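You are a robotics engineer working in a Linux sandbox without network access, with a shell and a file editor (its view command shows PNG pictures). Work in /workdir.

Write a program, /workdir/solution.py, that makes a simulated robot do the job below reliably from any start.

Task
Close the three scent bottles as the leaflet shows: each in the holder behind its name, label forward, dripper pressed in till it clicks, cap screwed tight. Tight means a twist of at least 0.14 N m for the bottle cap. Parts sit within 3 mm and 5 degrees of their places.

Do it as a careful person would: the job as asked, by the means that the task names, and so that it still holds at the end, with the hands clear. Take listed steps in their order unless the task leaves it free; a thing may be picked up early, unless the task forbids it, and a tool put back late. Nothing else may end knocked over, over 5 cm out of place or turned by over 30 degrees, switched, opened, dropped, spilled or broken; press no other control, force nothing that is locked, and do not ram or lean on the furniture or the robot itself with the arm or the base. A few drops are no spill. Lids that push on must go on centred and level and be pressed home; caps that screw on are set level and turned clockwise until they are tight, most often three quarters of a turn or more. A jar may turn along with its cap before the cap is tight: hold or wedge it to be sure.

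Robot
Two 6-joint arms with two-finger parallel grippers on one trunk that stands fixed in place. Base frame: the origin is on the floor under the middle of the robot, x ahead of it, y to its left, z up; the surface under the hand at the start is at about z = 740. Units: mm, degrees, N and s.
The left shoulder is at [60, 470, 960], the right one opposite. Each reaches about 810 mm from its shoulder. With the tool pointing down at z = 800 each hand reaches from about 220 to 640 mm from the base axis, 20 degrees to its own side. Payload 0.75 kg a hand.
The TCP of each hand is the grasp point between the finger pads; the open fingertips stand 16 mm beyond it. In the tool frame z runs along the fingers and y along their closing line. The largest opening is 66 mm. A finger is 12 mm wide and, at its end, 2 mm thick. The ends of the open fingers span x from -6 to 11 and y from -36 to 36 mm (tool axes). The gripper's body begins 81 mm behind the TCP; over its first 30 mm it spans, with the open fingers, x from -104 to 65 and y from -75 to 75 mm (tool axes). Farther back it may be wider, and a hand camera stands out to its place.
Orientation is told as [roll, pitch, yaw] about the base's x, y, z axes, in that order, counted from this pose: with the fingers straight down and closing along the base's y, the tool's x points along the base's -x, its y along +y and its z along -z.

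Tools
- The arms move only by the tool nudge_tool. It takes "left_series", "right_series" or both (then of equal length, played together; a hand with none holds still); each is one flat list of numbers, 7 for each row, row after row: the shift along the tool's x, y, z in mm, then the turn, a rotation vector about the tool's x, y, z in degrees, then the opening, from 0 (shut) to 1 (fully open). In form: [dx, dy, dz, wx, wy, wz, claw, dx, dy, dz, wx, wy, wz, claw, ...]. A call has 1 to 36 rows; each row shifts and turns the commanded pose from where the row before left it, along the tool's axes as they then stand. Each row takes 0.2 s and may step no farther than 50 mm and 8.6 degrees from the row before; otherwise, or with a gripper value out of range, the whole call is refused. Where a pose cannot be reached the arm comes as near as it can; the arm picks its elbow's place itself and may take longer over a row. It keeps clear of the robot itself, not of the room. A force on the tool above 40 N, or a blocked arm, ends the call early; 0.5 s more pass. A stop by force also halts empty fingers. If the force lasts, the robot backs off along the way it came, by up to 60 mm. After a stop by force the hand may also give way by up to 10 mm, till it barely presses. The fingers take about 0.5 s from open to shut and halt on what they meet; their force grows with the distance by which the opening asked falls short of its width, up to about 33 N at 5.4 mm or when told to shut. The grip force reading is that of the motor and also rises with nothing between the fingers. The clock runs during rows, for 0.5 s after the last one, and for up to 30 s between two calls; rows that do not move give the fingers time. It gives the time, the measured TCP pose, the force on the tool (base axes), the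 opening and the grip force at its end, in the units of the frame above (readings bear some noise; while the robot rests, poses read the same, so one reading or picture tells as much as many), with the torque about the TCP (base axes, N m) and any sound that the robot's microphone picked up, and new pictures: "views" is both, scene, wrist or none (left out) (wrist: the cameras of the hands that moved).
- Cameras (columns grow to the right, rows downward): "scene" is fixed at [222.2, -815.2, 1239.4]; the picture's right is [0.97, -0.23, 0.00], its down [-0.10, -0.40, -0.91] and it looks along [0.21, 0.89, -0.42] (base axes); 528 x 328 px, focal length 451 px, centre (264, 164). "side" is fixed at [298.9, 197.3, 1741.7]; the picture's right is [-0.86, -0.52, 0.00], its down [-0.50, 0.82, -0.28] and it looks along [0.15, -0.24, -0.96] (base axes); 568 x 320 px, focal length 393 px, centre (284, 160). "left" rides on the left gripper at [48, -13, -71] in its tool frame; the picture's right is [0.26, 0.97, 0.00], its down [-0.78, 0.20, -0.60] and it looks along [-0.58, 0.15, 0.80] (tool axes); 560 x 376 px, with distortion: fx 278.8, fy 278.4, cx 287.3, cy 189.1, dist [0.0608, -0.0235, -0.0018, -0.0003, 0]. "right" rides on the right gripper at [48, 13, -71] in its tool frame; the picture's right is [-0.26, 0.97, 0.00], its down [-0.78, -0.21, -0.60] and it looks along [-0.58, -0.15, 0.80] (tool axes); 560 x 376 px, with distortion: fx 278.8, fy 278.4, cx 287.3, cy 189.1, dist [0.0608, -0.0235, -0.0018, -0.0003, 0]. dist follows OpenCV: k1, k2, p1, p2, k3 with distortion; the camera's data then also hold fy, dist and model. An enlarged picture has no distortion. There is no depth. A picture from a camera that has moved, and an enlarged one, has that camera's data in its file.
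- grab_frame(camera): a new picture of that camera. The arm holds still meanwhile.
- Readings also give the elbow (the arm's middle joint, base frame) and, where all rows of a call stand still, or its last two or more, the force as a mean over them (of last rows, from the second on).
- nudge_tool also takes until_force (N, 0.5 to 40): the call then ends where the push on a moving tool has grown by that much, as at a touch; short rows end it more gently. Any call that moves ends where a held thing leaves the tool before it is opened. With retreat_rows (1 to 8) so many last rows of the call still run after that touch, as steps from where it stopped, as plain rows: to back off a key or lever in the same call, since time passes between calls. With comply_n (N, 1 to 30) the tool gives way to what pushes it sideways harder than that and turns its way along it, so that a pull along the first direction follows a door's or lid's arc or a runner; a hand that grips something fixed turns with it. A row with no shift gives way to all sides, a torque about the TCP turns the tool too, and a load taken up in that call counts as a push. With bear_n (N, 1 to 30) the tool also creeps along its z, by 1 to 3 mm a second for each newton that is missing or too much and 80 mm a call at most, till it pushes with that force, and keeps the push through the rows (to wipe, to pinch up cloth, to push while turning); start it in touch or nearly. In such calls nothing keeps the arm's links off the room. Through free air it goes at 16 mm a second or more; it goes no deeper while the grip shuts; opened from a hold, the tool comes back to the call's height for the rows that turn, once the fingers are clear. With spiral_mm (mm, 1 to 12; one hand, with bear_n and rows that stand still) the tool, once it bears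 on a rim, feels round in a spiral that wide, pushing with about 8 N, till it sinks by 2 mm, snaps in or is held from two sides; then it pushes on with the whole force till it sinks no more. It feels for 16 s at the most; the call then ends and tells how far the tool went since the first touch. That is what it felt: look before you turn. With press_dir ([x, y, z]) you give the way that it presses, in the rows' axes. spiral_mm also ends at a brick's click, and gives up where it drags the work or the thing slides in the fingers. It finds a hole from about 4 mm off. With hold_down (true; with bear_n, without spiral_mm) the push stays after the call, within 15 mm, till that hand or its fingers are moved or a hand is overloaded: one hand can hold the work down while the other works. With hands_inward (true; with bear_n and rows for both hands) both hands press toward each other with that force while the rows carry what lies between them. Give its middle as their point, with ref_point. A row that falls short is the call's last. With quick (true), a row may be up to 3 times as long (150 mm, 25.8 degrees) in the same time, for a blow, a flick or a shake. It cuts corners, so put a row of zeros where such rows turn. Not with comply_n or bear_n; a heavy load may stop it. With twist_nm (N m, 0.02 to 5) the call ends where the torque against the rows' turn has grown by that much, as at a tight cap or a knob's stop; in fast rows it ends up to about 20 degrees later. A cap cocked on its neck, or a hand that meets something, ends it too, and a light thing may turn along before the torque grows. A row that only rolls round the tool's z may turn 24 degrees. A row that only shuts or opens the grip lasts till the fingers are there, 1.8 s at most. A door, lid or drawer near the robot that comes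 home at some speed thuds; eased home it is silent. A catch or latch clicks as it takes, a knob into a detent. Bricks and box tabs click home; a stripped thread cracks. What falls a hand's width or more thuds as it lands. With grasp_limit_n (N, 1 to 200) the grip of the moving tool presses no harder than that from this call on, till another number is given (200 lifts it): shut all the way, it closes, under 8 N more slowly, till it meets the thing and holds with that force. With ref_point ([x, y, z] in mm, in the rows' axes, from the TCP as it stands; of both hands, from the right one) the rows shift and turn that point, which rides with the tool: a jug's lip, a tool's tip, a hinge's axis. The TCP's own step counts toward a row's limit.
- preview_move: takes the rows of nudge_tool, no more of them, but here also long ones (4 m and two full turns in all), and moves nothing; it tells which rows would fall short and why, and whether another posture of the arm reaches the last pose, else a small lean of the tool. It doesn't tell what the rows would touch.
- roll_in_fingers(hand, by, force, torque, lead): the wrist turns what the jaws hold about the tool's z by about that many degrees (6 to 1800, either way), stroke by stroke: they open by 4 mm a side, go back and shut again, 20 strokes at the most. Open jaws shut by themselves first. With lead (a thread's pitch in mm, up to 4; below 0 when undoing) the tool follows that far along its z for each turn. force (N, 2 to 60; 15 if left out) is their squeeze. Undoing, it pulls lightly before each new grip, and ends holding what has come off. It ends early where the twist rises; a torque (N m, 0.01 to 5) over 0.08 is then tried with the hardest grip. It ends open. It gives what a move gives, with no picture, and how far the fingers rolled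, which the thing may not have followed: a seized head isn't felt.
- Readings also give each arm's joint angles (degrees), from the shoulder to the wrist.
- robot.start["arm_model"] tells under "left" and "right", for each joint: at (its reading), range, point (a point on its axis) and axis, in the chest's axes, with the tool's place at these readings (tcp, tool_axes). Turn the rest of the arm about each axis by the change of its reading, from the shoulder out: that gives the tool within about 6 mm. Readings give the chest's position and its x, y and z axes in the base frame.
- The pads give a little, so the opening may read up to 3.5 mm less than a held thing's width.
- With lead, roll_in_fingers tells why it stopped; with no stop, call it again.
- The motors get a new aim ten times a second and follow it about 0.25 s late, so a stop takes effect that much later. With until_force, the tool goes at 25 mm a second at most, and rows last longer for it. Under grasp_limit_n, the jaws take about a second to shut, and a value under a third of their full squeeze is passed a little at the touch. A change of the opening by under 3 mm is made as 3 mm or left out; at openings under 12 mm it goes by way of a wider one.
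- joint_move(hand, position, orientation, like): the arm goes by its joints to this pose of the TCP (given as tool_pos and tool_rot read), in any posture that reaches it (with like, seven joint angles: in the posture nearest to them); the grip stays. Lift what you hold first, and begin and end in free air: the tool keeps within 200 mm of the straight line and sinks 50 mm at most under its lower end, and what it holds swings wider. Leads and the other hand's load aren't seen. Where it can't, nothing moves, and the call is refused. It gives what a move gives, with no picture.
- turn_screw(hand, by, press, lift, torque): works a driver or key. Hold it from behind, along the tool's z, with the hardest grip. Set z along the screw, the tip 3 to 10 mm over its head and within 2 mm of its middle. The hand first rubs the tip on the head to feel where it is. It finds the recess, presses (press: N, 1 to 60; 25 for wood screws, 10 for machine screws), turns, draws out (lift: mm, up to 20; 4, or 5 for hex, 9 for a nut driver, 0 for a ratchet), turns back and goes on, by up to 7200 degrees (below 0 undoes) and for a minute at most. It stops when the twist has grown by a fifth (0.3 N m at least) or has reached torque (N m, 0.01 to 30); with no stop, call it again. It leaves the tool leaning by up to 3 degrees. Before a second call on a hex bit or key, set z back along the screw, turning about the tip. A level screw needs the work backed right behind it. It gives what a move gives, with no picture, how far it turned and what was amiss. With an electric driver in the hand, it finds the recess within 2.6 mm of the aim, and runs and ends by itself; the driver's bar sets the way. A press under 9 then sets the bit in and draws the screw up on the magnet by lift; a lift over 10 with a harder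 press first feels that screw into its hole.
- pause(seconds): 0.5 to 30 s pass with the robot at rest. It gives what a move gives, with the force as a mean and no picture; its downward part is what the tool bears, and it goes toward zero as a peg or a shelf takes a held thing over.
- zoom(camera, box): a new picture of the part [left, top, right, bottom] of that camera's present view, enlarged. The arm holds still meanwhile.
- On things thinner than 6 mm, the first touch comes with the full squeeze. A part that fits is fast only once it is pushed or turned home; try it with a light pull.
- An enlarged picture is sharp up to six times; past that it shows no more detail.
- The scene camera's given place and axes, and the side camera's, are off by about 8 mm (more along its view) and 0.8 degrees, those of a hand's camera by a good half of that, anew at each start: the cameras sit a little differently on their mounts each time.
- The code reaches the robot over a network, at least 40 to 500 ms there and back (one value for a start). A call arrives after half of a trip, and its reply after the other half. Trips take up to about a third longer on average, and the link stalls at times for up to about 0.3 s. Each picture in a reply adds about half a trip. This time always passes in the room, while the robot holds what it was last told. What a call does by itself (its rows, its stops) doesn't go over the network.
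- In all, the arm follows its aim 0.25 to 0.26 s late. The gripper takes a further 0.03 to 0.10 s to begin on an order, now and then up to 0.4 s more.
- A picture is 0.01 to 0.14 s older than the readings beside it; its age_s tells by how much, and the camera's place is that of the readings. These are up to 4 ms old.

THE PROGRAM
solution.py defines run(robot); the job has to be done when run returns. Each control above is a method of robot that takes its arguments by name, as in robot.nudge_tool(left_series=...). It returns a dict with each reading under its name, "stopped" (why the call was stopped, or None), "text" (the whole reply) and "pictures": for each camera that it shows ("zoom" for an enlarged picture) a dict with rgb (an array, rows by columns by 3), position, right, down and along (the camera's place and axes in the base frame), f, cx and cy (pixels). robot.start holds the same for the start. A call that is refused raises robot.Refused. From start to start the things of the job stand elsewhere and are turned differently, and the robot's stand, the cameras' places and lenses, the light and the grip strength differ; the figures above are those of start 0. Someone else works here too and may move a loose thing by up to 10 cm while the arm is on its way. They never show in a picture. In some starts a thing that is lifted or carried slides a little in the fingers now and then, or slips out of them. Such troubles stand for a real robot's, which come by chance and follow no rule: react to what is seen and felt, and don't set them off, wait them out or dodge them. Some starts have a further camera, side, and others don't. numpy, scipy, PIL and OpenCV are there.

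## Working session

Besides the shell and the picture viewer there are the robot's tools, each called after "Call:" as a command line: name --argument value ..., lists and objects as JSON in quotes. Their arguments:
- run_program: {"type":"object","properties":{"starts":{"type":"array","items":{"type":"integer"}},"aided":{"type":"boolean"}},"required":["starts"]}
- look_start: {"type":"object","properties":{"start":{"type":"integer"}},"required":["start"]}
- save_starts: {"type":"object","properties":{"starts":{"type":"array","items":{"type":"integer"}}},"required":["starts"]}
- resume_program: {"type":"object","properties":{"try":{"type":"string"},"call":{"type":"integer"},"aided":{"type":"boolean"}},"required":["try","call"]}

Start 0 reads:
time_s: 0.0
left_tool_pos: [280.8, 73.6, 1075.7]
left_tool_rot: [0.6, 0.4, 0.0]
left_wrist_force: [-0.8, 0.5, -0.5]
left_wrist_torque: [-0.03, 0.0, 0.0]
left_opening: 66.0
left_finger_force: 0.0
left_joint angles: [60.9, 20.7, 0.0, 58.7, 0.1, 101.5, 60.8]
left_elbow: [139.0, 329.0, 1220.0]
right_tool_pos: [316.3, -159.8, 1071.7]
right_tool_rot: [-0.5, 0.3, 0.1]
right_wrist_force: [-0.3, 0.1, 0.0]
right_wrist_torque: [-0.02, 0.01, 0.01]
right_opening: 66.0
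right_finger_force: 0.1
right_joint angles: [50.5, 8.9, 0.0, 76.5, -0.1, 95.2, 50.4]
right_elbow: [127.0, -389.1, 1247.1]
chest position: [0.1, -0.0, 959.9]
chest axes: [[1.0, 0.0004, 0.0], [-0.0004, 1.0, 0.0], [0.0, 0.0, 1.0]]
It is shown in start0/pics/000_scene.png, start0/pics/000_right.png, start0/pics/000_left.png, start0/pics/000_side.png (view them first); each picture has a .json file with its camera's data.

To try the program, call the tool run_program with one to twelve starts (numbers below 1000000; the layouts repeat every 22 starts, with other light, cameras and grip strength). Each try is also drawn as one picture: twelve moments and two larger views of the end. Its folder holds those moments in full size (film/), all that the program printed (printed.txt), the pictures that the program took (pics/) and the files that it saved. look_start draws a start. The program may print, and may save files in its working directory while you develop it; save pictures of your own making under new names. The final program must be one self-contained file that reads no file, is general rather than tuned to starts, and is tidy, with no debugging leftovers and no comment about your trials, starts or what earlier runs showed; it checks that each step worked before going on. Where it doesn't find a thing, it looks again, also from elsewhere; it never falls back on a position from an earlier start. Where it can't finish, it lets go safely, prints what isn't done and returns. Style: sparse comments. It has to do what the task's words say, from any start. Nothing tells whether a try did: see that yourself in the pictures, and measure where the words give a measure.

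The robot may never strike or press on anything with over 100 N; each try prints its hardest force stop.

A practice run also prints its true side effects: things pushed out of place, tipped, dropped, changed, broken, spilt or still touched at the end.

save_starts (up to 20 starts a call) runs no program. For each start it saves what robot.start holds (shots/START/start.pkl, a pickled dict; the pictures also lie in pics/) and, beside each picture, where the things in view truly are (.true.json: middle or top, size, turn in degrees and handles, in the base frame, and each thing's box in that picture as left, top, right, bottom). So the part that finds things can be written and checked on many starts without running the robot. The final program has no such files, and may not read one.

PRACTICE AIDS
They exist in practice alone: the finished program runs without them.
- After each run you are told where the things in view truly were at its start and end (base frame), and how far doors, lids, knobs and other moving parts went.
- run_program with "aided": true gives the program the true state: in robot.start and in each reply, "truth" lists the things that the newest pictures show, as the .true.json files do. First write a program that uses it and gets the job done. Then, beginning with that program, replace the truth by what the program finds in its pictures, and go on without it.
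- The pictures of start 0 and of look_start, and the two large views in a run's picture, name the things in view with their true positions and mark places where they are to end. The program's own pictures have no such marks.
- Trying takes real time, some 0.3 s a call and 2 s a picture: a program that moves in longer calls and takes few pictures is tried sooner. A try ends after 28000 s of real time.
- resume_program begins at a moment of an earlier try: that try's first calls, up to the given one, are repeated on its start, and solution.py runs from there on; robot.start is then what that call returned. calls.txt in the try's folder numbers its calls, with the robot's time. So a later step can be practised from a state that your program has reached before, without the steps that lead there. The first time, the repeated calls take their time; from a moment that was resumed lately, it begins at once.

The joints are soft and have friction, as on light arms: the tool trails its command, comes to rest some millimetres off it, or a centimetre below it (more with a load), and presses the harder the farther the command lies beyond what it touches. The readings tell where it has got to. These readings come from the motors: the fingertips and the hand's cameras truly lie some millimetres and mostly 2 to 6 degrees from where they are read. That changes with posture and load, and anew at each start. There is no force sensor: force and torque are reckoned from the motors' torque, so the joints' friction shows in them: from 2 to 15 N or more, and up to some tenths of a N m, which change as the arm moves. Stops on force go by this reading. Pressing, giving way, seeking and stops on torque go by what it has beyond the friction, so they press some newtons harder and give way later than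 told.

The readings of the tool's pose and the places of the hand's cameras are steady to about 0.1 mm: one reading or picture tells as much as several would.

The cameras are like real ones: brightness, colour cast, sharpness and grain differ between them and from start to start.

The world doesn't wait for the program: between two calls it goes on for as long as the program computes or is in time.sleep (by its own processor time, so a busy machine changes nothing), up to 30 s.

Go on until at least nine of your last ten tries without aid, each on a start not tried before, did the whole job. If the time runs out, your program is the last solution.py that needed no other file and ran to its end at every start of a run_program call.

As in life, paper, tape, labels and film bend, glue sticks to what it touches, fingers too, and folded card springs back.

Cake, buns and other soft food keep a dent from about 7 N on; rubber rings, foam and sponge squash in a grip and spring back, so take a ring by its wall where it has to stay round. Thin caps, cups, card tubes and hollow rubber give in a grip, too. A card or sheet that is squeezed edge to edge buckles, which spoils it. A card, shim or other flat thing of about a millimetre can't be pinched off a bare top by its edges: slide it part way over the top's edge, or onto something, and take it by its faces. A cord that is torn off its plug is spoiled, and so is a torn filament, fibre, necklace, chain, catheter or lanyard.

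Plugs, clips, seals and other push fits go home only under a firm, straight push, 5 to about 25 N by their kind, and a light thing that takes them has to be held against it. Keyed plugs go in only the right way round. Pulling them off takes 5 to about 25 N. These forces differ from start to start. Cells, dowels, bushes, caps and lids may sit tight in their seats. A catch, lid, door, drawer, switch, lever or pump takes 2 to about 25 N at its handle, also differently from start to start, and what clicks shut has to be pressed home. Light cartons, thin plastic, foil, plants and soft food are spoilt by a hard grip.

```bash
cd /workdir; ls -laR . | head -60; for f in start0/pics/*.json; do echo $f; cat $f; echo; done; nproc; free -g; python3 -c "import sys, numpy, scipy, cv2; print(sys.version, numpy.__version__, scipy.__version__, cv2.__version__)"
```

```text
.:
total 16
drwxr-xr-x  4 agent agent 4096 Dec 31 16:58 .
drwxr-xr-x 22 root  root  4096 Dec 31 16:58 ..
drwxr-xr-x  2 agent agent 4096 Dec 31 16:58 pics
drwxr-xr-x  3 agent agent 4096 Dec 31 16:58 start0

./pics:
total 8
drwxr-xr-x 2 agent agent 4096 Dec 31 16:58 .
drwxr-xr-x 4 agent agent 4096 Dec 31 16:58 ..

./start0:
total 12
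drwxr-xr-x 3 agent agent 4096 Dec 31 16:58 .
drwxr-xr-x 4 agent agent 4096 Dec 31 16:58 ..
drwxr-xr-x 2 agent agent 4096 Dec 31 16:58 pics

./start0/pics:
total 1184
drwxr-xr-x 2 agent agent   4096 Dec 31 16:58 .
drwxr-xr-x 3 agent agent   4096 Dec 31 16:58 ..
-rw-r--r-- 1 agent agent    275 Jan  1  1970 000_left.json
-rw-r--r-- 1 agent agent 285446 Jan  1  1970 000_left.png
-rw-r--r-- 1 agent agent    276 Jan  1  1970 000_right.json
-rw-r--r-- 1 agent agent 284109 Jan  1  1970 000_right.png
-rw-r--r-- 1 agent agent    193 Jan  1  1970 000_scene.json
-rw-r--r-- 1 agent agent 285633 Jan  1  1970 000_scene.png
-rw-r--r-- 1 agent agent    197 Jan  1  1970 000_side.json
-rw-r--r-- 1 agent agent 327463 Jan  1  1970 000_side.png
start0/pics/000_left.json
{"position": [232.8, 60.0, 1147.3], "right": [-0.2561, 0.9666, 0.0133], "down": [0.7787, 0.1981, 0.5955], "along": [0.5729, 0.1629, -0.8033], "f": 278.8, "cx": 287.3, "cy": 189.1, "fy": 278.4, "dist": [0.0608, -0.0235, -0.0018, -0.0003, 0], "model": "radial", "age_s": 0.021}
start0/pics/000_right.json
{"position": [268.0, -145.8, 1142.3], "right": [0.2544, 0.967, -0.008], "down": [0.7777, -0.1997, 0.5961], "along": [0.5748, -0.1579, -0.803], "f": 278.8, "cx": 287.3, "cy": 189.1, "fy": 278.4, "dist": [0.0608, -0.0235, -0.0018, -0.0003, 0], "model": "radial", "age_s": 0.013}
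start0/pics/000_scene.json
{"position": [222.2, -815.2, 1239.4], "right": [0.9732, -0.23, 0.0], "down": [-0.0957, -0.4049, -0.9093], "along": [0.2091, 0.885, -0.416], "f": 450.6, "cx": 264.0, "cy": 164.0, "age_s": 0.024}
start0/pics/000_side.json
{"position": [298.9, 197.3, 1741.7], "right": [-0.8555, -0.5178, 0.0], "down": [-0.4966, 0.8206, -0.2827], "along": [0.1464, -0.2419, -0.9592], "f": 393.4, "cx": 284.0, "cy": 160.0, "age_s": 0.017}
2
               total        used        free      shared  buff/cache   available
Mem:               3           0           3           0           0           3
Swap:              0           0           0
3.13.15 (main, Aug  5 2026, 12:25:43) [GCC 15.3.0] 2.3.5 1.16.1 4.12.0
```

View /workdir/start0/pics/000_scene.png

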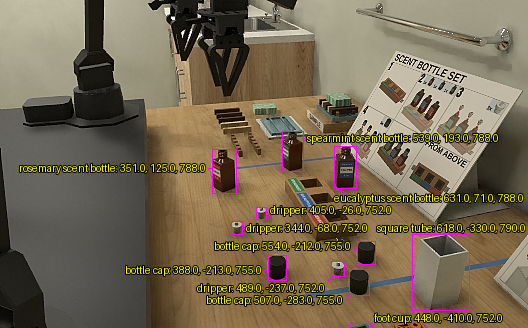

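View /workdir/start0/pics/000_right.png

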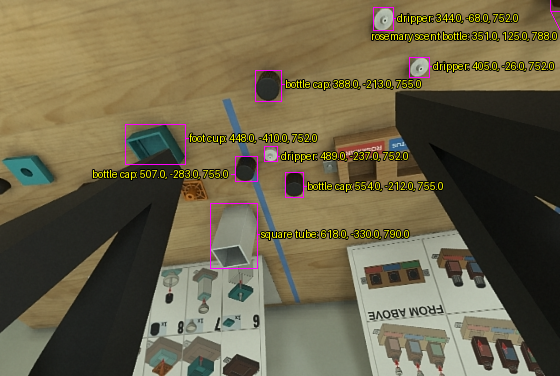

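View /workdir/start0/pics/000_left.png

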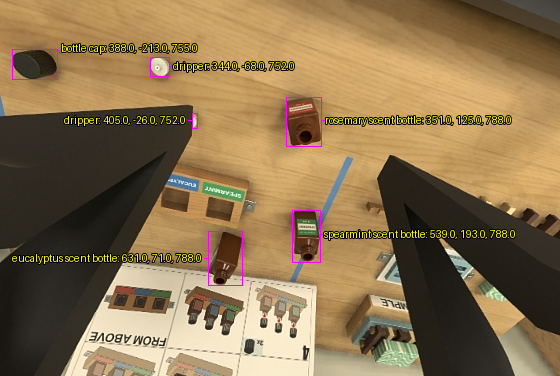

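View /workdir/start0/pics/000_side.png

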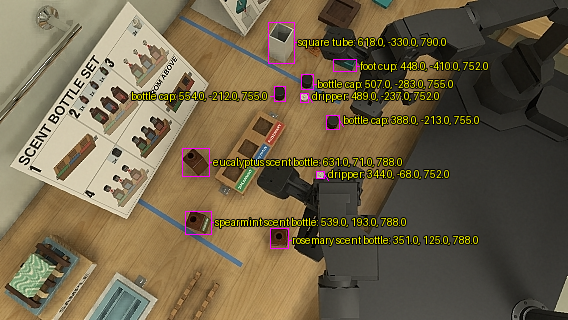

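Call:
save_starts --starts '[0,1,2,3,4,5,6,7,8,9,10,11]'

```text
shots/0: start.pkl, pics/000_scene.true.json, pics/000_right.true.json, pics/000_left.true.json, pics/000_side.true.json
shots/1: start.pkl, pics/000_scene.true.json, pics/000_right.true.json, pics/000_left.true.json, pics/000_side.true.json
shots/2: start.pkl, pics/000_scene.true.json, pics/000_right.true.json, pics/000_left.true.json, pics/000_side.true.json
shots/3: start.pkl, pics/000_scene.true.json, pics/000_right.true.json, pics/000_left.true.json, pics/000_side.true.json
shots/4: start.pkl, pics/000_scene.true.json, pics/000_right.true.json, pics/000_left.true.json, pics/000_side.true.json
shots/5: start.pkl, pics/000_scene.true.json, pics/000_right.true.json, pics/000_left.true.json, pics/000_side.true.json
shots/6: start.pkl, pics/000_scene.true.json, pics/000_right.true.json, pics/000_left.true.json, pics/000_side.true.json
shots/7: start.pkl, pics/000_scene.true.json, pics/000_right.true.json, pics/000_left.true.json, pics/000_side.true.json
shots/8: start.pkl, pics/000_scene.true.json, pics/000_right.true.json, pics/000_left.true.json, pics/000_side.true.json
shots/9: start.pkl, pics/000_scene.true.json, pics/000_right.true.json, pics/000_left.true.json, pics/000_side.true.json
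shots/10: start.pkl, pics/000_scene.true.json, pics/000_right.true.json, pics/000_left.true.json, pics/000_side.true.json
shots/11: start.pkl, pics/000_scene.true.json, pics/000_right.true.json, pics/000_left.true.json, pics/000_side.true.json
```

```bash
cd /workdir; ls shots/0 shots/0/pics; cat shots/0/pics/*.true.json; python3 -c "
import pickle
s=pickle.load(open('shots/0/start.pkl','rb'))
for k,v in s.items():
    if k=='pictures':
        for c,p in v.items(): print(c,{a:(b if a!='rgb' else b.shape) for a,b in p.items()})
    else: print(k,':',v)
"
```

```text
shots/0:
pics
start.pkl

shots/0/pics:
000_left.json
000_left.png
000_left.true.json
000_right.json
000_right.png
000_right.true.json
000_scene.json
000_scene.png
000_scene.true.json
000_side.json
000_side.png
000_side.true.json
{"time_s": 0.0, "things": [{"name": "spearmint scent bottle", "centre": [539.0, 193.0, 788.0], "size": [40.0, 40.0, 96.0], "yaw": -77.0, "tilt": 0, "foot_top_z": [740.0, 836.0], "box": [292, 210, 320, 262]}, {"name": "eucalyptus scent bottle", "centre": [631.0, 71.0, 788.0], "size": [40.0, 40.0, 96.0], "yaw": -12.0, "tilt": 0, "foot_top_z": [740.0, 836.0], "box": [208, 231, 242, 285]}, {"name": "rosemary scent bottle", "centre": [351.0, 125.0, 788.0], "size": [40.0, 40.0, 96.0], "yaw": -63.0, "tilt": 0, "foot_top_z": [740.0, 836.0], "box": [286, 97, 321, 146]}, {"name": "dripper", "centre": [405.0, -26.0, 752.0], "size": [21.0, 21.0, 24.0], "yaw": -77.0, "tilt": 0, "foot_top_z": [740.0, 764.0], "box": [192, 113, 197, 128]}, {"name": "bottle cap", "centre": [388.0, -213.0, 755.0], "size": [30.0, 30.0, 30.0], "yaw": 76.0, "tilt": 0, "foot_top_z": [740.0, 770.0], "box": [12, 49, 57, 79]}, {"name": "dripper", "centre": [344.0, -68.0, 752.0], "size": [21.0, 21.0, 24.0], "yaw": 115.0, "tilt":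 0, "foot_top_z": [740.0, 764.0], "box": [150, 57, 169, 76]}, {"name": "bottle cap", "centre": [554.0, -212.0, 755.0], "size": [30.0, 30.0, 30.0], "yaw": 72.0, "tilt": 0, "foot_top_z": [740.0, 770.0]}, {"name": "dripper", "centre": [489.0, -237.0, 752.0], "size": [21.0, 21.0, 24.0], "yaw": 102.0, "tilt": 0, "foot_top_z": [740.0, 764.0]}, {"name": "bottle cap", "centre": [507.0, -283.0, 755.0], "size": [30.0, 30.0, 30.0], "yaw": 104.0, "tilt": 0, "foot_top_z": [740.0, 770.0]}, {"name": "foot cup", "centre": [448.0, -410.0, 752.0], "size": [58.0, 58.0, 25.0], "yaw": -86.0, "tilt": 0, "foot_top_z": [740.0, 765.0]}, {"name": "square tube", "centre": [618.0, -330.0, 790.0], "size": [50.0, 50.0, 100.0], "yaw": -87.0, "tilt": 0, "foot_top_z": [740.0, 840.0]}]}{"time_s": 0.0, "things": [{"name": "spearmint scent bottle", "centre": [539.0, 193.0, 788.0], "size": [40.0, 40.0, 96.0], "yaw": -77.0, "tilt": 0, "foot_top_z": [740.0, 836.0]}, {"name": "eucalyptus scent bottle", "centre": [631.0, 71.0, 788.0], "size": [40.0, 40.0, 96.0], "yaw": -12.0, "tilt": 0, "foot_top_z": [740.0, 836.0]}, {"name": "rosemary scent bottle", "centre": [351.0, 125.0, 788.0], "size": [40.0, 40.0, 96.0], "yaw": -63.0, "tilt": 0, "foot_top_z": [740.0, 836.0], "box": [550, -5, 576, 11]}, {"name": "dripper", "centre": [405.0, -26.0, 752.0], "size": [21.0, 21.0, 24.0], "yaw": -77.0, "tilt": 0, "foot_top_z": [740.0, 764.0], "box": [409, 57, 429, 77]}, {"name": "bottle cap", "centre": [388.0, -213.0, 755.0], "size": [30.0, 30.0, 30.0], "yaw": 76.0, "tilt": 0, "foot_top_z": [740.0, 770.0], "box": [255, 70, 281, 101]}, {"name": "dripper", "centre": [344.0, -68.0, 752.0], "size": [21.0, 21.0, 24.0], "yaw": 115.0, "tilt": 0, "foot_top_z": [740.0, 764.0], "box": [373, 7, 393, 30]}, {"name": "bottle cap", "centre": [554.0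, -212.0, 755.0], "size": [30.0, 30.0, 30.0], "yaw": 72.0, "tilt": 0, "foot_top_z": [740.0, 770.0], "box": [285, 172, 303, 197]}, {"name": "dripper", "centre": [489.0, -237.0, 752.0], "size": [21.0, 21.0, 24.0], "yaw": 102.0, "tilt": 0, "foot_top_z": [740.0, 764.0], "box": [264, 146, 277, 161]}, {"name": "bottle cap", "centre": [507.0, -283.0, 755.0], "size": [30.0, 30.0, 30.0], "yaw": 104.0, "tilt": 0, "foot_top_z": [740.0, 770.0], "box": [235, 156, 257, 181]}, {"name": "foot cup", "centre": [448.0, -410.0, 752.0], "size": [58.0, 58.0, 25.0], "yaw": -86.0, "tilt": 0, "foot_top_z": [740.0, 765.0], "box": [125, 124, 185, 164]}, {"name": "square tube", "centre": [618.0, -330.0, 790.0], "size": [50.0, 50.0, 100.0], "yaw": -87.0, "tilt": 0, "foot_top_z": [740.0, 840.0], "box": [210, 203, 257, 268]}]}{"time_s": 0.0, "things": [{"name": "spearmint scent bottle", "centre": [539.0, 193.0, 788.0], "size": [40.0, 40.0, 96.0], "yaw": -77.0, "tilt": 0, "foot_top_z": [740.0, 836.0], "box": [282, 131, 303, 171]}, {"name": "eucalyptus scent bottle", "centre": [631.0, 71.0, 788.0], "size": [40.0, 40.0, 96.0], "yaw": -12.0, "tilt": 0, "foot_top_z": [740.0, 836.0], "box": [334, 146, 356, 188]}, {"name": "rosemary scent bottle", "centre": [351.0, 125.0, 788.0], "size": [40.0, 40.0, 96.0], "yaw": -63.0, "tilt": 0, "foot_top_z": [740.0, 836.0], "box": [212, 149, 236, 193]}, {"name": "dripper", "centre": [405.0, -26.0, 752.0], "size": [21.0, 21.0, 24.0], "yaw": -77.0, "tilt": 0, "foot_top_z": [740.0, 764.0], "box": [256, 207, 266, 219]}, {"name": "bottle cap", "centre": [388.0, -213.0, 755.0], "size": [30.0, 30.0, 30.0], "yaw": 76.0, "tilt": 0, "foot_top_z": [740.0, 770.0], "box": [268, 255, 286, 280]}, {"name": "dripper", "centre": [344.0, -68.0, 752.0], "size": [21.0, 21.0, 24.0], "yaw": 115.0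, "tilt": 0, "foot_top_z": [740.0, 764.0], "box": [231, 221, 242, 234]}, {"name": "bottle cap", "centre": [554.0, -212.0, 755.0], "size": [30.0, 30.0, 30.0], "yaw": 72.0, "tilt": 0, "foot_top_z": [740.0, 770.0], "box": [357, 241, 375, 264]}, {"name": "dripper", "centre": [489.0, -237.0, 752.0], "size": [21.0, 21.0, 24.0], "yaw": 102.0, "tilt": 0, "foot_top_z": [740.0, 764.0], "box": [331, 261, 344, 276]}, {"name": "bottle cap", "centre": [507.0, -283.0, 755.0], "size": [30.0, 30.0, 30.0], "yaw": 104.0, "tilt": 0, "foot_top_z": [740.0, 770.0], "box": [349, 269, 369, 295]}, {"name": "foot cup", "centre": [448.0, -410.0, 752.0], "size": [58.0, 58.0, 25.0], "yaw": -86.0, "tilt": 0, "foot_top_z": [740.0, 765.0], "box": [350, 323, 370, 328]}, {"name": "square tube", "centre": [618.0, -330.0, 790.0], "size": [50.0, 50.0, 100.0], "yaw": -87.0, "tilt": 0, "foot_top_z": [740.0, 840.0], "box": [412, 234, 469, 310]}]}{"time_s": 0.0, "things": [{"name": "spearmint scent bottle", "centre": [539.0, 193.0, 788.0], "size": [40.0, 40.0, 96.0], "yaw": -77.0, "tilt": 0, "foot_top_z": [740.0, 836.0], "box": [185, 211, 211, 234]}, {"name": "eucalyptus scent bottle", "centre": [631.0, 71.0, 788.0], "size": [40.0, 40.0, 96.0], "yaw": -12.0, "tilt": 0, "foot_top_z": [740.0, 836.0], "box": [182, 148, 209, 176]}, {"name": "rosemary scent bottle", "centre": [351.0, 125.0, 788.0], "size": [40.0, 40.0, 96.0], "yaw": -63.0, "tilt": 0, "foot_top_z": [740.0, 836.0], "box": [270, 228, 288, 248]}, {"name": "dripper", "centre": [405.0, -26.0, 752.0], "size": [21.0, 21.0, 24.0], "yaw": -77.0, "tilt": 0, "foot_top_z": [740.0, 764.0]}, {"name": "bottle cap", "centre": [388.0, -213.0, 755.0], "size": [30.0, 30.0, 30.0], "yaw": 76.0, "tilt": 0, "foot_top_z": [740.0, 770.0], "box": [326, 115, 339, 129]}, {"name":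 "dripper", "centre": [344.0, -68.0, 752.0], "size": [21.0, 21.0, 24.0], "yaw": 115.0, "tilt": 0, "foot_top_z": [740.0, 764.0], "box": [316, 171, 324, 178]}, {"name": "bottle cap", "centre": [554.0, -212.0, 755.0], "size": [30.0, 30.0, 30.0], "yaw": 72.0, "tilt": 0, "foot_top_z": [740.0, 770.0], "box": [274, 86, 285, 101]}, {"name": "dripper", "centre": [489.0, -237.0, 752.0], "size": [21.0, 21.0, 24.0], "yaw": 102.0, "tilt": 0, "foot_top_z": [740.0, 764.0], "box": [300, 93, 308, 102]}, {"name": "bottle cap", "centre": [507.0, -283.0, 755.0], "size": [30.0, 30.0, 30.0], "yaw": 104.0, "tilt": 0, "foot_top_z": [740.0, 770.0], "box": [301, 74, 313, 89]}, {"name": "foot cup", "centre": [448.0, -410.0, 752.0], "size": [58.0, 58.0, 25.0], "yaw": -86.0, "tilt": 0, "foot_top_z": [740.0, 765.0], "box": [333, 59, 356, 71]}, {"name": "square tube", "centre": [618.0, -330.0, 790.0], "size": [50.0, 50.0, 100.0], "yaw": -87.0, "tilt": 0, "foot_top_z": [740.0, 840.0], "box": [268, 22, 294, 63]}]}stopped : None
text : time_s: 0.0
left_tool_pos: [280.8, 73.6, 1075.7]
left_tool_rot: [0.6, 0.4, 0.0]
left_wrist_force: [-0.8, 0.5, -0.5]
left_wrist_torque: [-0.03, 0.0, 0.0]
left_opening: 66.0
left_finger_force: 0.0
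left_joint angles: [60.9, 20.7, 0.0, 58.7, 0.1, 101.5, 60.8]
left_elbow: [139.0, 329.0, 1220.0]
right_tool_pos: [316.3, -159.8, 1071.7]
right_tool_rot: [-0.5, 0.3, 0.1]
right_wrist_force: [-0.3, 0.1, 0.0]
right_wrist_torque: [-0.02, 0.01, 0.01]
right_opening: 66.0
right_finger_force: 0.1
right_joint angles: [50.5, 8.9, 0.0, 76.5, -0.1, 95.2, 50.4]
right_elbow: [127.0, -389.1, 1247.1]
chest position: [0.1, -0.0, 959.9]
chest axes: [[1.0, 0.0004, 0.0], [-0.0004, 1.0, 0.0], [0.0, 0.0, 1.0]]
time_s : 0.0
left_tool_pos : [280.8, 73.6, 1075.7]
left_tool_rot : [0.6, 0.4, 0.0]
left_wrist_force : [-0.8, 0.5, -0.5]
left_wrist_torque : [-0.03, 0.0, 0.0]
left_opening : 66.0
left_finger_force : 0.0
left_joint angles : [60.9, 20.7, 0.0, 58.7, 0.1, 101.5, 60.8]
left_elbow : [139.0, 329.0, 1220.0]
right_tool_pos : [316.3, -159.8, 1071.7]
right_tool_rot : [-0.5, 0.3, 0.1]
right_wrist_force : [-0.3, 0.1, 0.0]
right_wrist_torque : [-0.02, 0.01, 0.01]
right_opening : 66.0
right_finger_force : 0.1
right_joint angles : [50.5, 8.9, 0.0, 76.5, -0.1, 95.2, 50.4]
right_elbow : [127.0, -389.1, 1247.1]
chest position : [0.1, -0.0, 959.9]
chest axes : [[1.0, 0.0004, 0.0], [-0.0004, 1.0, 0.0], [0.0, 0.0, 1.0]]
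scene {'position': array([ 222.2, -815.2, 1239.4]), 'right': array([ 0.9732, -0.23  ,  0.    ]), 'down': array([-0.0957, -0.4049, -0.9093]), 'along': array([ 0.2091,  0.885 , -0.416 ]), 'f': 450.6, 'cx': 264.0, 'cy': 164.0, 'age_s': 0.024, 'rgb': (328, 528, 3)}
right {'position': array([ 268. , -145.8, 1142.3]), 'right': array([ 0.2544,  0.967 , -0.008 ]), 'down': array([ 0.7777, -0.1997,  0.5961]), 'along': array([ 0.5748, -0.1579, -0.803 ]), 'f': 278.8, 'cx': 287.3, 'cy': 189.1, 'fy': 278.4, 'dist': array([ 0.0608, -0.0235, -0.0018, -0.0003,  0.    ]), 'model': 'radial', 'age_s': 0.013, 'rgb': (376, 560, 3)}
left {'position': array([ 232.8,   60. , 1147.3]), 'right': array([-0.2561,  0.9666,  0.0133]), 'down': array([0.7787, 0.1981, 0.5955]), 'along': array([ 0.5729,  0.1629, -0.8033]), 'f': 278.8, 'cx': 287.3, 'cy': 189.1, 'fy': 278.4, 'dist': array([ 0.0608, -0.0235, -0.0018, -0.0003,  0.    ]), 'model': 'radial', 'age_s': 0.021, 'rgb': (376, 560, 3)}
side {'position': array([ 298.9,  197.3, 1741.7]), 'right': array([-0.8555, -0.5178,  0.    ]), 'down': array([-0.4966,  0.8206, -0.2827]), 'along': array([ 0.1464, -0.2419, -0.9592]), 'f': 393.4, 'cx': 284.0, 'cy': 160.0, 'age_s': 0.017, 'rgb': (320, 568, 3)}
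arm_model : {'left': {'at': [60.87, 20.66, 0.0, 58.67, 0.07, 101.46, 60.8], 'range': [[-175.0, 175.0], [-104.0, 70.0], [0.0, 0.0], [2.0, 178.0], [-175.0, 175.0], [-105.0, 126.0], [-175.0, 175.0]], 'point': [[60.0, 470.0, -48.1], [60.0, 470.0, 0.0], [60.0, 470.0, 0.0], [138.6, 328.9, 259.7], [234.3, 157.2, 296.8], [282.1, 71.4, 315.3], [281.3, 72.6, 210.6]], 'axis': [[0.0, 0.0, -1.0], [0.8735, 0.4868, 0.0], [0.0, 0.0, 0.0], [0.8735, 0.4868, 0.0], [-0.4784, 0.8584, -0.1853], [0.8736, 0.4866, -0.0012], [0.0076, -0.0113, 0.9999]], 'slides': [False, False, False, False, False, False, False], 'tcp': [280.7, 73.6, 115.6], 'tool_axes': [[-1.0, 0.0006, 0.0068], [0.0007, 0.9999, 0.0113], [-0.0068, 0.0113, -0.9999]]}, 'right': {'at': [50.48, 8.88, 0.0, 76.51, -0.08, 95.18, 50.39], 'range': [[-175.0, 175.0], [-104.0, 70.0], [0.0, 0.0], [2.0, 178.0], [-175.0, 175.0], [-105.0, 126.0], [-175.0, 175.0]], 'point': [[60.0, -470.0, -48.0], [60.0, -470.0, 0.0], [60.0, -470.0, 0.0], [126.9, -388.9, 287.2], [253.7, -235.1, 303.3], [317.2, -158.2, 311.3], [316.6, -159.1, 206.6]], 'axis': [[0.0, 0.0, 1.0], [-0.7714, 0.6363, 0.0], [0.0, 0.0, 0.0], [-0.7714, 0.6363, 0.0], [0.6342, 0.7689, 0.0804], [-0.7714, 0.6364, -0.0013], [-0.0054, -0.0086, -0.9999]], 'slides': [False, False, False, False, False, False, False], 'tcp': [316.2, -159.9, 111.6], 'tool_axes': [[-1.0, -0.0008, 0.0046], [-0.0008, 1.0, -0.0086], [-0.0046, -0.0086, -1.0]]}}
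```

```bash
cd /workdir; mkdir -p dev; cat > dev/mont.py <<'E'
import sys,pickle,numpy as np,cv2
def mont(ims,cols,scale=1):
    h=max(i.shape[0] for i in ims); w=max(i.shape[1] for i in ims)
    rows=(len(ims)+cols-1)//cols
    o=np.zeros((rows*h,cols*w,3),np.uint8)
    for k,i in enumerate(ims):
        o[k//cols*h:k//cols*h+i.shape[0],k%cols*w:k%cols*w+i.shape[1]]=i
    return cv2.resize(o,None,fx=scale,fy=scale,interpolation=cv2.INTER_CUBIC) if scale!=1 else o
if __name__=='__main__':
    out=sys.argv[1];cols=int(sys.argv[2]);sc=float(sys.argv[3])
    cv2.imwrite(out,mont([cv2.imread(f) for f in sys.argv[4:]],cols,sc))
E
python3 dev/mont.py dev/m.png 3 1 shots/{0,1,2,3,4,5,6,7,8,9,10,11}/pics/000_scene.png
python3 dev/mont.py dev/m2.png 3 1 shots/{0,1,2,3,4,5,6,7,8,9,10,11}/pics/000_side.png
python3 - <<'E'
import json,glob,pickle
for s in range(12):
    T={}
    for f in glob.glob(f'shots/{s}/pics/*.true.json'):
        for t in json.load(open(f))['things']:
            T[(t['name'],tuple(t['centre']))]=t
    st=pickle.load(open(f'shots/{s}/start.pkl','rb'))
    print(s,list(st['pictures']),st['left_tool_pos'],st['right_tool_pos'],st['chest position'],st['pictures']['scene']['position'])
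    for k in sorted(T): print('   ',k,T[k]['yaw'],T[k]['size'])
E
```

```text
0 ['scene', 'right', 'left', 'side'] [280.8, 73.6, 1075.7] [316.3, -159.8, 1071.7] [0.1, -0.0, 959.9] [ 222.2 -815.2 1239.4]
    ('bottle cap', (388.0, -213.0, 755.0)) 76.0 [30.0, 30.0, 30.0]
    ('bottle cap', (507.0, -283.0, 755.0)) 104.0 [30.0, 30.0, 30.0]
    ('bottle cap', (554.0, -212.0, 755.0)) 72.0 [30.0, 30.0, 30.0]
    ('dripper', (344.0, -68.0, 752.0)) 115.0 [21.0, 21.0, 24.0]
    ('dripper', (405.0, -26.0, 752.0)) -77.0 [21.0, 21.0, 24.0]
    ('dripper', (489.0, -237.0, 752.0)) 102.0 [21.0, 21.0, 24.0]
    ('eucalyptus scent bottle', (631.0, 71.0, 788.0)) -12.0 [40.0, 40.0, 96.0]
    ('foot cup', (448.0, -410.0, 752.0)) -86.0 [58.0, 58.0, 25.0]
    ('rosemary scent bottle', (351.0, 125.0, 788.0)) -63.0 [40.0, 40.0, 96.0]
    ('spearmint scent bottle', (539.0, 193.0, 788.0)) -77.0 [40.0, 40.0, 96.0]
    ('square tube', (618.0, -330.0, 790.0)) -87.0 [50.0, 50.0, 100.0]
1 ['scene', 'right', 'left', 'side'] [289.4, 21.0, 1038.0] [330.2, -356.0, 1020.9] [0.1, 0.1, 960.1] [  13.8 -772.7 1184.4]
    ('bottle cap', (382.0, -209.0, 755.0)) 73.0 [30.0, 30.0, 30.0]
    ('bottle cap', (476.0, -274.0, 755.0)) -91.0 [30.0, 30.0, 30.0]
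    ('bottle cap', (553.0, -373.0, 755.0)) 124.0 [30.0, 30.0, 30.0]
    ('dripper', (404.0, -329.0, 752.0)) 77.0 [21.0, 21.0, 24.0]
    ('dripper', (422.0, -140.0, 752.0)) 75.0 [21.0, 21.0, 24.0]
    ('dripper', (433.0, -219.0, 752.0)) 75.0 [21.0, 21.0, 24.0]
    ('eucalyptus scent bottle', (617.0, 36.0, 788.0)) -96.0 [40.0, 40.0, 96.0]
    ('foot cup', (448.0, -510.0, 752.0)) -86.0 [58.0, 58.0, 25.0]
    ('notched rail', (423.0, 255.0, 750.0)) -90.0 [128.0, 10.0, 20.0]
    ('notched rail', (475.0, 255.0, 750.0)) -90.0 [128.0, 10.0, 20.0]
    ('pattern screen', (543.0, -495.0, 750.0)) -96.0 [42.0, 42.0, 20.0]
    ('rosemary scent bottle', (396.0, -74.0, 788.0)) -65.0 [40.0, 40.0, 96.0]
    ('spearmint scent bottle', (544.0, 81.0, 788.0)) -74.0 [40.0, 40.0, 96.0]
    ('square tube', (618.0, -430.0, 790.0)) -87.0 [50.0, 50.0, 100.0]
2 ['scene', 'right', 'left', 'side'] [336.8, 107.2, 1010.6] [301.5, -185.8, 1083.9] [0.0, 0.1, 960.2] [  283.6 -1161.6  1226. ]
    ('bottle cap', (461.0, -263.0, 755.0)) 77.0 [30.0, 30.0, 30.0]
    ('bottle cap', (537.0, -215.0, 755.0)) 94.0 [30.0, 30.0, 30.0]
    ('bottle cap', (609.0, -241.0, 755.0)) 75.0 [30.0, 30.0, 30.0]
    ('dripper', (388.0, -30.0, 752.0)) 106.0 [21.0, 21.0, 24.0]
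    ('dripper', (439.0, -208.0, 752.0)) -171.0 [21.0, 21.0, 24.0]
    ('dripper', (441.0, -68.0, 752.0)) 16.0 [21.0, 21.0, 24.0]
    ('eucalyptus scent bottle', (610.0, 182.0, 788.0)) -42.0 [40.0, 40.0, 96.0]
    ('foot cup', (448.0, -410.0, 752.0)) -86.0 [58.0, 58.0, 25.0]
    ('notched rail', (423.0, 355.0, 750.0)) -90.0 [128.0, 10.0, 20.0]
    ('notched rail', (475.0, 355.0, 750.0)) -90.0 [128.0, 10.0, 20.0]
    ('rosemary scent bottle', (345.0, 64.0, 788.0)) -99.0 [40.0, 40.0, 96.0]
    ('spearmint scent bottle', (511.0, 173.0, 788.0)) -116.0 [40.0, 40.0, 96.0]
3 ['scene', 'right', 'left', 'side'] [282.2, 69.4, 1088.8] [395.1, -207.6, 997.1] [-0.1, 0.1, 960.0] [  230.  -1107.4  1264. ]
    ('bottle cap', (524.0, -257.0, 755.0)) 87.0 [30.0, 30.0, 30.0]
    ('bottle cap', (571.0, -266.0, 755.0)) 86.0 [30.0, 30.0, 30.0]
    ('bottle cap', (598.0, -187.0, 755.0)) 122.0 [30.0, 30.0, 30.0]
    ('dripper', (383.0, -17.0, 752.0)) 106.0 [21.0, 21.0, 24.0]
    ('dripper', (420.0, -163.0, 752.0)) 53.0 [21.0, 21.0, 24.0]
    ('dripper', (428.0, -104.0, 752.0)) 116.0 [21.0, 21.0, 24.0]
    ('eucalyptus scent bottle', (600.0, 175.0, 788.0)) -12.0 [40.0, 40.0, 96.0]
    ('foot cup', (448.0, -410.0, 752.0)) -86.0 [58.0, 58.0, 25.0]
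    ('pattern screen', (543.0, -395.0, 750.0)) -96.0 [42.0, 42.0, 20.0]
    ('rosemary scent bottle', (494.0, 169.0, 788.0)) -116.0 [40.0, 40.0, 96.0]
    ('spearmint scent bottle', (429.0, 78.0, 788.0)) -62.0 [40.0, 40.0, 96.0]
    ('square tube', (618.0, -330.0, 790.0)) -87.0 [50.0, 50.0, 100.0]
4 ['scene', 'right', 'left', 'side'] [342.9, 86.4, 979.7] [414.2, -313.1, 1047.2] [0.0, 0.0, 959.9] [ 287.  -875.2 1129.3]
    ('bottle cap', (540.0, -321.0, 755.0)) 92.0 [30.0, 30.0, 30.0]
    ('bottle cap', (601.0, -307.0, 755.0)) 80.0 [30.0, 30.0, 30.0]
    ('bottle cap', (613.0, -206.0, 755.0)) 108.0 [30.0, 30.0, 30.0]
    ('dripper', (404.0, -152.0, 752.0)) 73.0 [21.0, 21.0, 24.0]
    ('dripper', (413.0, -63.0, 752.0)) 113.0 [21.0, 21.0, 24.0]
    ('dripper', (447.0, -150.0, 752.0)) 115.0 [21.0, 21.0, 24.0]
    ('eucalyptus scent bottle', (621.0, 31.0, 788.0)) -61.0 [40.0, 40.0, 96.0]
    ('foot cup', (448.0, -460.0, 752.0)) -86.0 [58.0, 58.0, 25.0]
    ('light slat', (448.0, 428.0, 749.0)) 0.0 [88.0, 11.0, 18.0]
    ('notched rail', (423.0, 305.0, 750.0)) -90.0 [128.0, 10.0, 20.0]
    ('notched rail', (475.0, 305.0, 750.0)) -90.0 [128.0, 10.0, 20.0]
    ('pattern screen', (543.0, -445.0, 750.0)) -96.0 [42.0, 42.0, 20.0]
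    ('rosemary scent bottle', (396.0, 48.0, 788.0)) 132.0 [40.0, 40.0, 96.0]
    ('spearmint scent bottle', (528.0, 110.0, 788.0)) 165.0 [40.0, 40.0, 96.0]
    ('square tube', (618.0, -380.0, 790.0)) -87.0 [50.0, 50.0, 100.0]
5 ['scene', 'right', 'left', 'side'] [340.9, 96.5, 1018.0] [453.8, -342.5, 995.1] [0.0, -0.0, 960.0] [ 104.  -720.7 1138.1]
    ('bottle cap', (468.0, -279.0, 755.0)) 138.0 [30.0, 30.0, 30.0]
    ('bottle cap', (518.0, -223.0, 755.0)) 95.0 [30.0, 30.0, 30.0]
    ('bottle cap', (586.0, -191.0, 755.0)) 110.0 [30.0, 30.0, 30.0]
    ('column mold leaflet', (832.0, -530.0, 873.0)) -90.0 [420.0, 193.0, 265.0]
    ('dripper', (348.0, -122.0, 752.0)) -144.0 [21.0, 21.0, 24.0]
    ('dripper', (405.0, -77.0, 752.0)) -70.0 [21.0, 21.0, 24.0]
    ('dripper', (455.0, -137.0, 752.0)) 109.0 [21.0, 21.0, 24.0]
    ('eucalyptus scent bottle', (557.0, 208.0, 788.0)) 138.0 [40.0, 40.0, 96.0]
    ('foot cup', (448.0, -410.0, 752.0)) -86.0 [58.0, 58.0, 25.0]
    ('guide lid', (448.0, -640.0, 748.0)) -95.0 [50.0, 50.0, 16.0]
    ('notched rail', (423.0, 355.0, 750.0)) -90.0 [128.0, 10.0, 20.0]
    ('notched rail', (475.0, 355.0, 750.0)) -90.0 [128.0, 10.0, 20.0]
    ('pattern screen', (543.0, -395.0, 750.0)) -96.0 [42.0, 42.0, 20.0]
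    ('rosemary scent bottle', (438.0, 82.0, 788.0)) -116.0 [40.0, 40.0, 96.0]
    ('spearmint scent bottle', (424.0, 8.0, 788.0)) -71.0 [40.0, 40.0, 96.0]
    ('square tube', (618.0, -330.0, 790.0)) -87.0 [50.0, 50.0, 100.0]
6 ['scene', 'right', 'left', 'side'] [283.1, 64.0, 1072.8] [316.8, -158.4, 1068.1] [-0.1, 0.0, 959.8] [ 249.6  641.6 1242.6]
    ('bottle cap', (479.0, -249.0, 755.0)) 120.0 [30.0, 30.0, 30.0]
    ('bottle cap', (559.0, -211.0, 755.0)) 64.0 [30.0, 30.0, 30.0]
    ('bottle cap', (614.0, -165.0, 755.0)) 104.0 [30.0, 30.0, 30.0]
    ('dripper', (301.0, -138.0, 752.0)) 100.0 [21.0, 21.0, 24.0]
    ('dripper', (368.0, -87.0, 752.0)) -165.0 [21.0, 21.0, 24.0]
    ('dripper', (437.0, -68.0, 752.0)) 91.0 [21.0, 21.0, 24.0]
    ('eucalyptus scent bottle', (626.0, 152.0, 788.0)) -9.0 [40.0, 40.0, 96.0]
    ('foot cup', (448.0, -410.0, 752.0)) -86.0 [58.0, 58.0, 25.0]
    ('rosemary scent bottle', (439.0, 49.0, 788.0)) -107.0 [40.0, 40.0, 96.0]
    ('spearmint scent bottle', (528.0, 147.0, 788.0)) -41.0 [40.0, 40.0, 96.0]
    ('square tube', (618.0, -330.0, 790.0)) -87.0 [50.0, 50.0, 100.0]
7 ['scene', 'right', 'left', 'side'] [385.8, 161.3, 984.6] [317.7, -156.3, 1066.5] [-0.0, 0.1, 960.1] [ 300.2 -785.8 1177.6]
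    ('bottle cap', (362.0, -141.0, 755.0)) 82.0 [30.0, 30.0, 30.0]
    ('bottle cap', (558.0, -220.0, 755.0)) -145.0 [30.0, 30.0, 30.0]
    ('bottle cap', (614.0, -137.0, 755.0)) 123.0 [30.0, 30.0, 30.0]
    ('drip tray', (588.0, 480.0, 748.0)) -90.0 [148.0, 96.0, 16.0]
    ('dripper', (410.0, -123.0, 752.0)) 116.0 [21.0, 21.0, 24.0]
    ('dripper', (450.0, -47.0, 752.0)) 75.0 [21.0, 21.0, 24.0]
    ('dripper', (456.0, -209.0, 752.0)) -20.0 [21.0, 21.0, 24.0]
    ('eucalyptus scent bottle', (629.0, 118.0, 788.0)) 122.0 [40.0, 40.0, 96.0]
    ('foot cup', (448.0, -410.0, 752.0)) -86.0 [58.0, 58.0, 25.0]
    ('light slat', (448.0, 478.0, 749.0)) 0.0 [88.0, 11.0, 18.0]
    ('light slat', (448.0, 526.0, 749.0)) 0.0 [88.0, 11.0, 18.0]
    ('notched rail', (423.0, 355.0, 750.0)) -90.0 [128.0, 10.0, 20.0]
    ('notched rail', (475.0, 355.0, 750.0)) -90.0 [128.0, 10.0, 20.0]
    ('rosemary scent bottle', (444.0, 172.0, 788.0)) -51.0 [40.0, 40.0, 96.0]
    ('spearmint scent bottle', (535.0, 184.0, 788.0)) -87.0 [40.0, 40.0, 96.0]
    ('square tube', (618.0, -330.0, 790.0)) -87.0 [50.0, 50.0, 100.0]
8 ['scene', 'right', 'left', 'side'] [348.8, 58.3, 979.6] [368.8, -268.8, 1052.7] [0.2, 0.1, 960.0] [  26.6 -783.5 1218.9]
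    ('bottle cap', (493.0, -337.0, 755.0)) 98.0 [30.0, 30.0, 30.0]
    ('bottle cap', (558.0, -333.0, 755.0)) 44.0 [30.0, 30.0, 30.0]
    ('bottle cap', (625.0, -300.0, 755.0)) -6.0 [30.0, 30.0, 30.0]
    ('dripper', (379.0, -220.0, 752.0)) 110.0 [21.0, 21.0, 24.0]
    ('dripper', (387.0, -166.0, 752.0)) 58.0 [21.0, 21.0, 24.0]
    ('dripper', (445.0, -346.0, 752.0)) 118.0 [21.0, 21.0, 24.0]
    ('eucalyptus scent bottle', (640.0, 21.0, 788.0)) 10.0 [40.0, 40.0, 96.0]
    ('foot cup', (448.0, -510.0, 752.0)) -86.0 [58.0, 58.0, 25.0]
    ('light slat', (448.0, 378.0, 749.0)) 0.0 [88.0, 11.0, 18.0]
    ('light slat', (448.0, 426.0, 749.0)) 0.0 [88.0, 11.0, 18.0]
    ('notched rail', (423.0, 255.0, 750.0)) -90.0 [128.0, 10.0, 20.0]
    ('notched rail', (475.0, 255.0, 750.0)) -90.0 [128.0, 10.0, 20.0]
    ('pattern screen', (543.0, -495.0, 750.0)) -96.0 [42.0, 42.0, 20.0]
    ('rosemary scent bottle', (372.0, 48.0, 788.0)) -102.0 [40.0, 40.0, 96.0]
    ('spearmint scent bottle', (523.0, 61.0, 788.0)) -46.0 [40.0, 40.0, 96.0]
    ('square tube', (618.0, -430.0, 790.0)) -87.0 [50.0, 50.0, 100.0]
9 ['scene', 'right', 'left', 'side'] [283.4, 63.3, 1087.9] [369.5, -195.6, 1000.4] [-0.0, 0.0, 960.0] [ 198.7  714.4 1106.7]
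    ('bottle cap', (346.0, -184.0, 755.0)) -80.0 [30.0, 30.0, 30.0]
    ('bottle cap', (532.0, -211.0, 755.0)) 98.0 [30.0, 30.0, 30.0]
    ('bottle cap', (540.0, -275.0, 755.0)) 121.0 [30.0, 30.0, 30.0]
    ('dripper', (390.0, -79.0, 752.0)) 100.0 [21.0, 21.0, 24.0]
    ('dripper', (429.0, -236.0, 752.0)) 27.0 [21.0, 21.0, 24.0]
    ('dripper', (457.0, -154.0, 752.0)) 106.0 [21.0, 21.0, 24.0]
    ('eucalyptus scent bottle', (601.0, 162.0, 788.0)) 126.0 [40.0, 40.0, 96.0]
    ('foot cup', (448.0, -410.0, 752.0)) -86.0 [58.0, 58.0, 25.0]
    ('pattern screen', (543.0, -395.0, 750.0)) -96.0 [42.0, 42.0, 20.0]
    ('rosemary scent bottle', (464.0, 204.0, 788.0)) -80.0 [40.0, 40.0, 96.0]
    ('spearmint scent bottle', (531.0, 175.0, 788.0)) -78.0 [40.0, 40.0, 96.0]
    ('square tube', (618.0, -330.0, 790.0)) -87.0 [50.0, 50.0, 100.0]
10 ['scene', 'right', 'left', 'side'] [349.3, 57.2, 981.5] [307.4, -175.8, 1062.0] [-0.0, 0.2, 960.1] [ -112.2 -1019.5  1367.9]
    ('bottle cap', (452.0, -256.0, 755.0)) 58.0 [30.0, 30.0, 30.0]
    ('bottle cap', (548.0, -239.0, 755.0)) 78.0 [30.0, 30.0, 30.0]
    ('bottle cap', (616.0, -192.0, 755.0)) 105.0 [30.0, 30.0, 30.0]
    ('dripper', (357.0, -63.0, 752.0)) 103.0 [21.0, 21.0, 24.0]
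    ('dripper', (404.0, -123.0, 752.0)) 106.0 [21.0, 21.0, 24.0]
    ('dripper', (438.0, -47.0, 752.0)) 90.0 [21.0, 21.0, 24.0]
    ('eucalyptus scent bottle', (526.0, 157.0, 788.0)) 11.0 [40.0, 40.0, 96.0]
    ('foot cup', (448.0, -410.0, 752.0)) -86.0 [58.0, 58.0, 25.0]
    ('notched rail', (423.0, 355.0, 750.0)) -90.0 [128.0, 10.0, 20.0]
    ('notched rail', (475.0, 355.0, 750.0)) -90.0 [128.0, 10.0, 20.0]
    ('rosemary scent bottle', (345.0, 24.0, 788.0)) -65.0 [40.0, 40.0, 96.0]
    ('spearmint scent bottle', (417.0, 75.0, 788.0)) -85.0 [40.0, 40.0, 96.0]
    ('square tube', (618.0, -330.0, 790.0)) -87.0 [50.0, 50.0, 100.0]
11 ['scene', 'right', 'left', 'side'] [284.7, 55.7, 1061.6] [348.2, -232.0, 1086.1] [0.1, -0.1, 960.0] [-166.5  437.6 1102.4]
    ('bottle cap', (496.0, -208.0, 755.0)) 104.0 [30.0, 30.0, 30.0]
    ('bottle cap', (547.0, -271.0, 755.0)) 12.0 [30.0, 30.0, 30.0]
    ('bottle cap', (632.0, -138.0, 755.0)) 65.0 [30.0, 30.0, 30.0]
    ('dripper', (402.0, -7.0, 752.0)) 109.0 [21.0, 21.0, 24.0]
    ('dripper', (411.0, -137.0, 752.0)) 73.0 [21.0, 21.0, 24.0]
    ('dripper', (427.0, -232.0, 752.0)) -58.0 [21.0, 21.0, 24.0]
    ('eucalyptus scent bottle', (587.0, 150.0, 788.0)) -94.0 [40.0, 40.0, 96.0]
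    ('foot cup', (448.0, -410.0, 752.0)) -86.0 [58.0, 58.0, 25.0]
    ('pattern screen', (543.0, -395.0, 750.0)) -96.0 [42.0, 42.0, 20.0]
    ('rosemary scent bottle', (385.0, 65.0, 788.0)) -116.0 [40.0, 40.0, 96.0]
    ('spearmint scent bottle', (513.0, 164.0, 788.0)) -94.0 [40.0, 40.0, 96.0]
    ('square tube', (618.0, -330.0, 790.0)) -87.0 [50.0, 50.0, 100.0]
```

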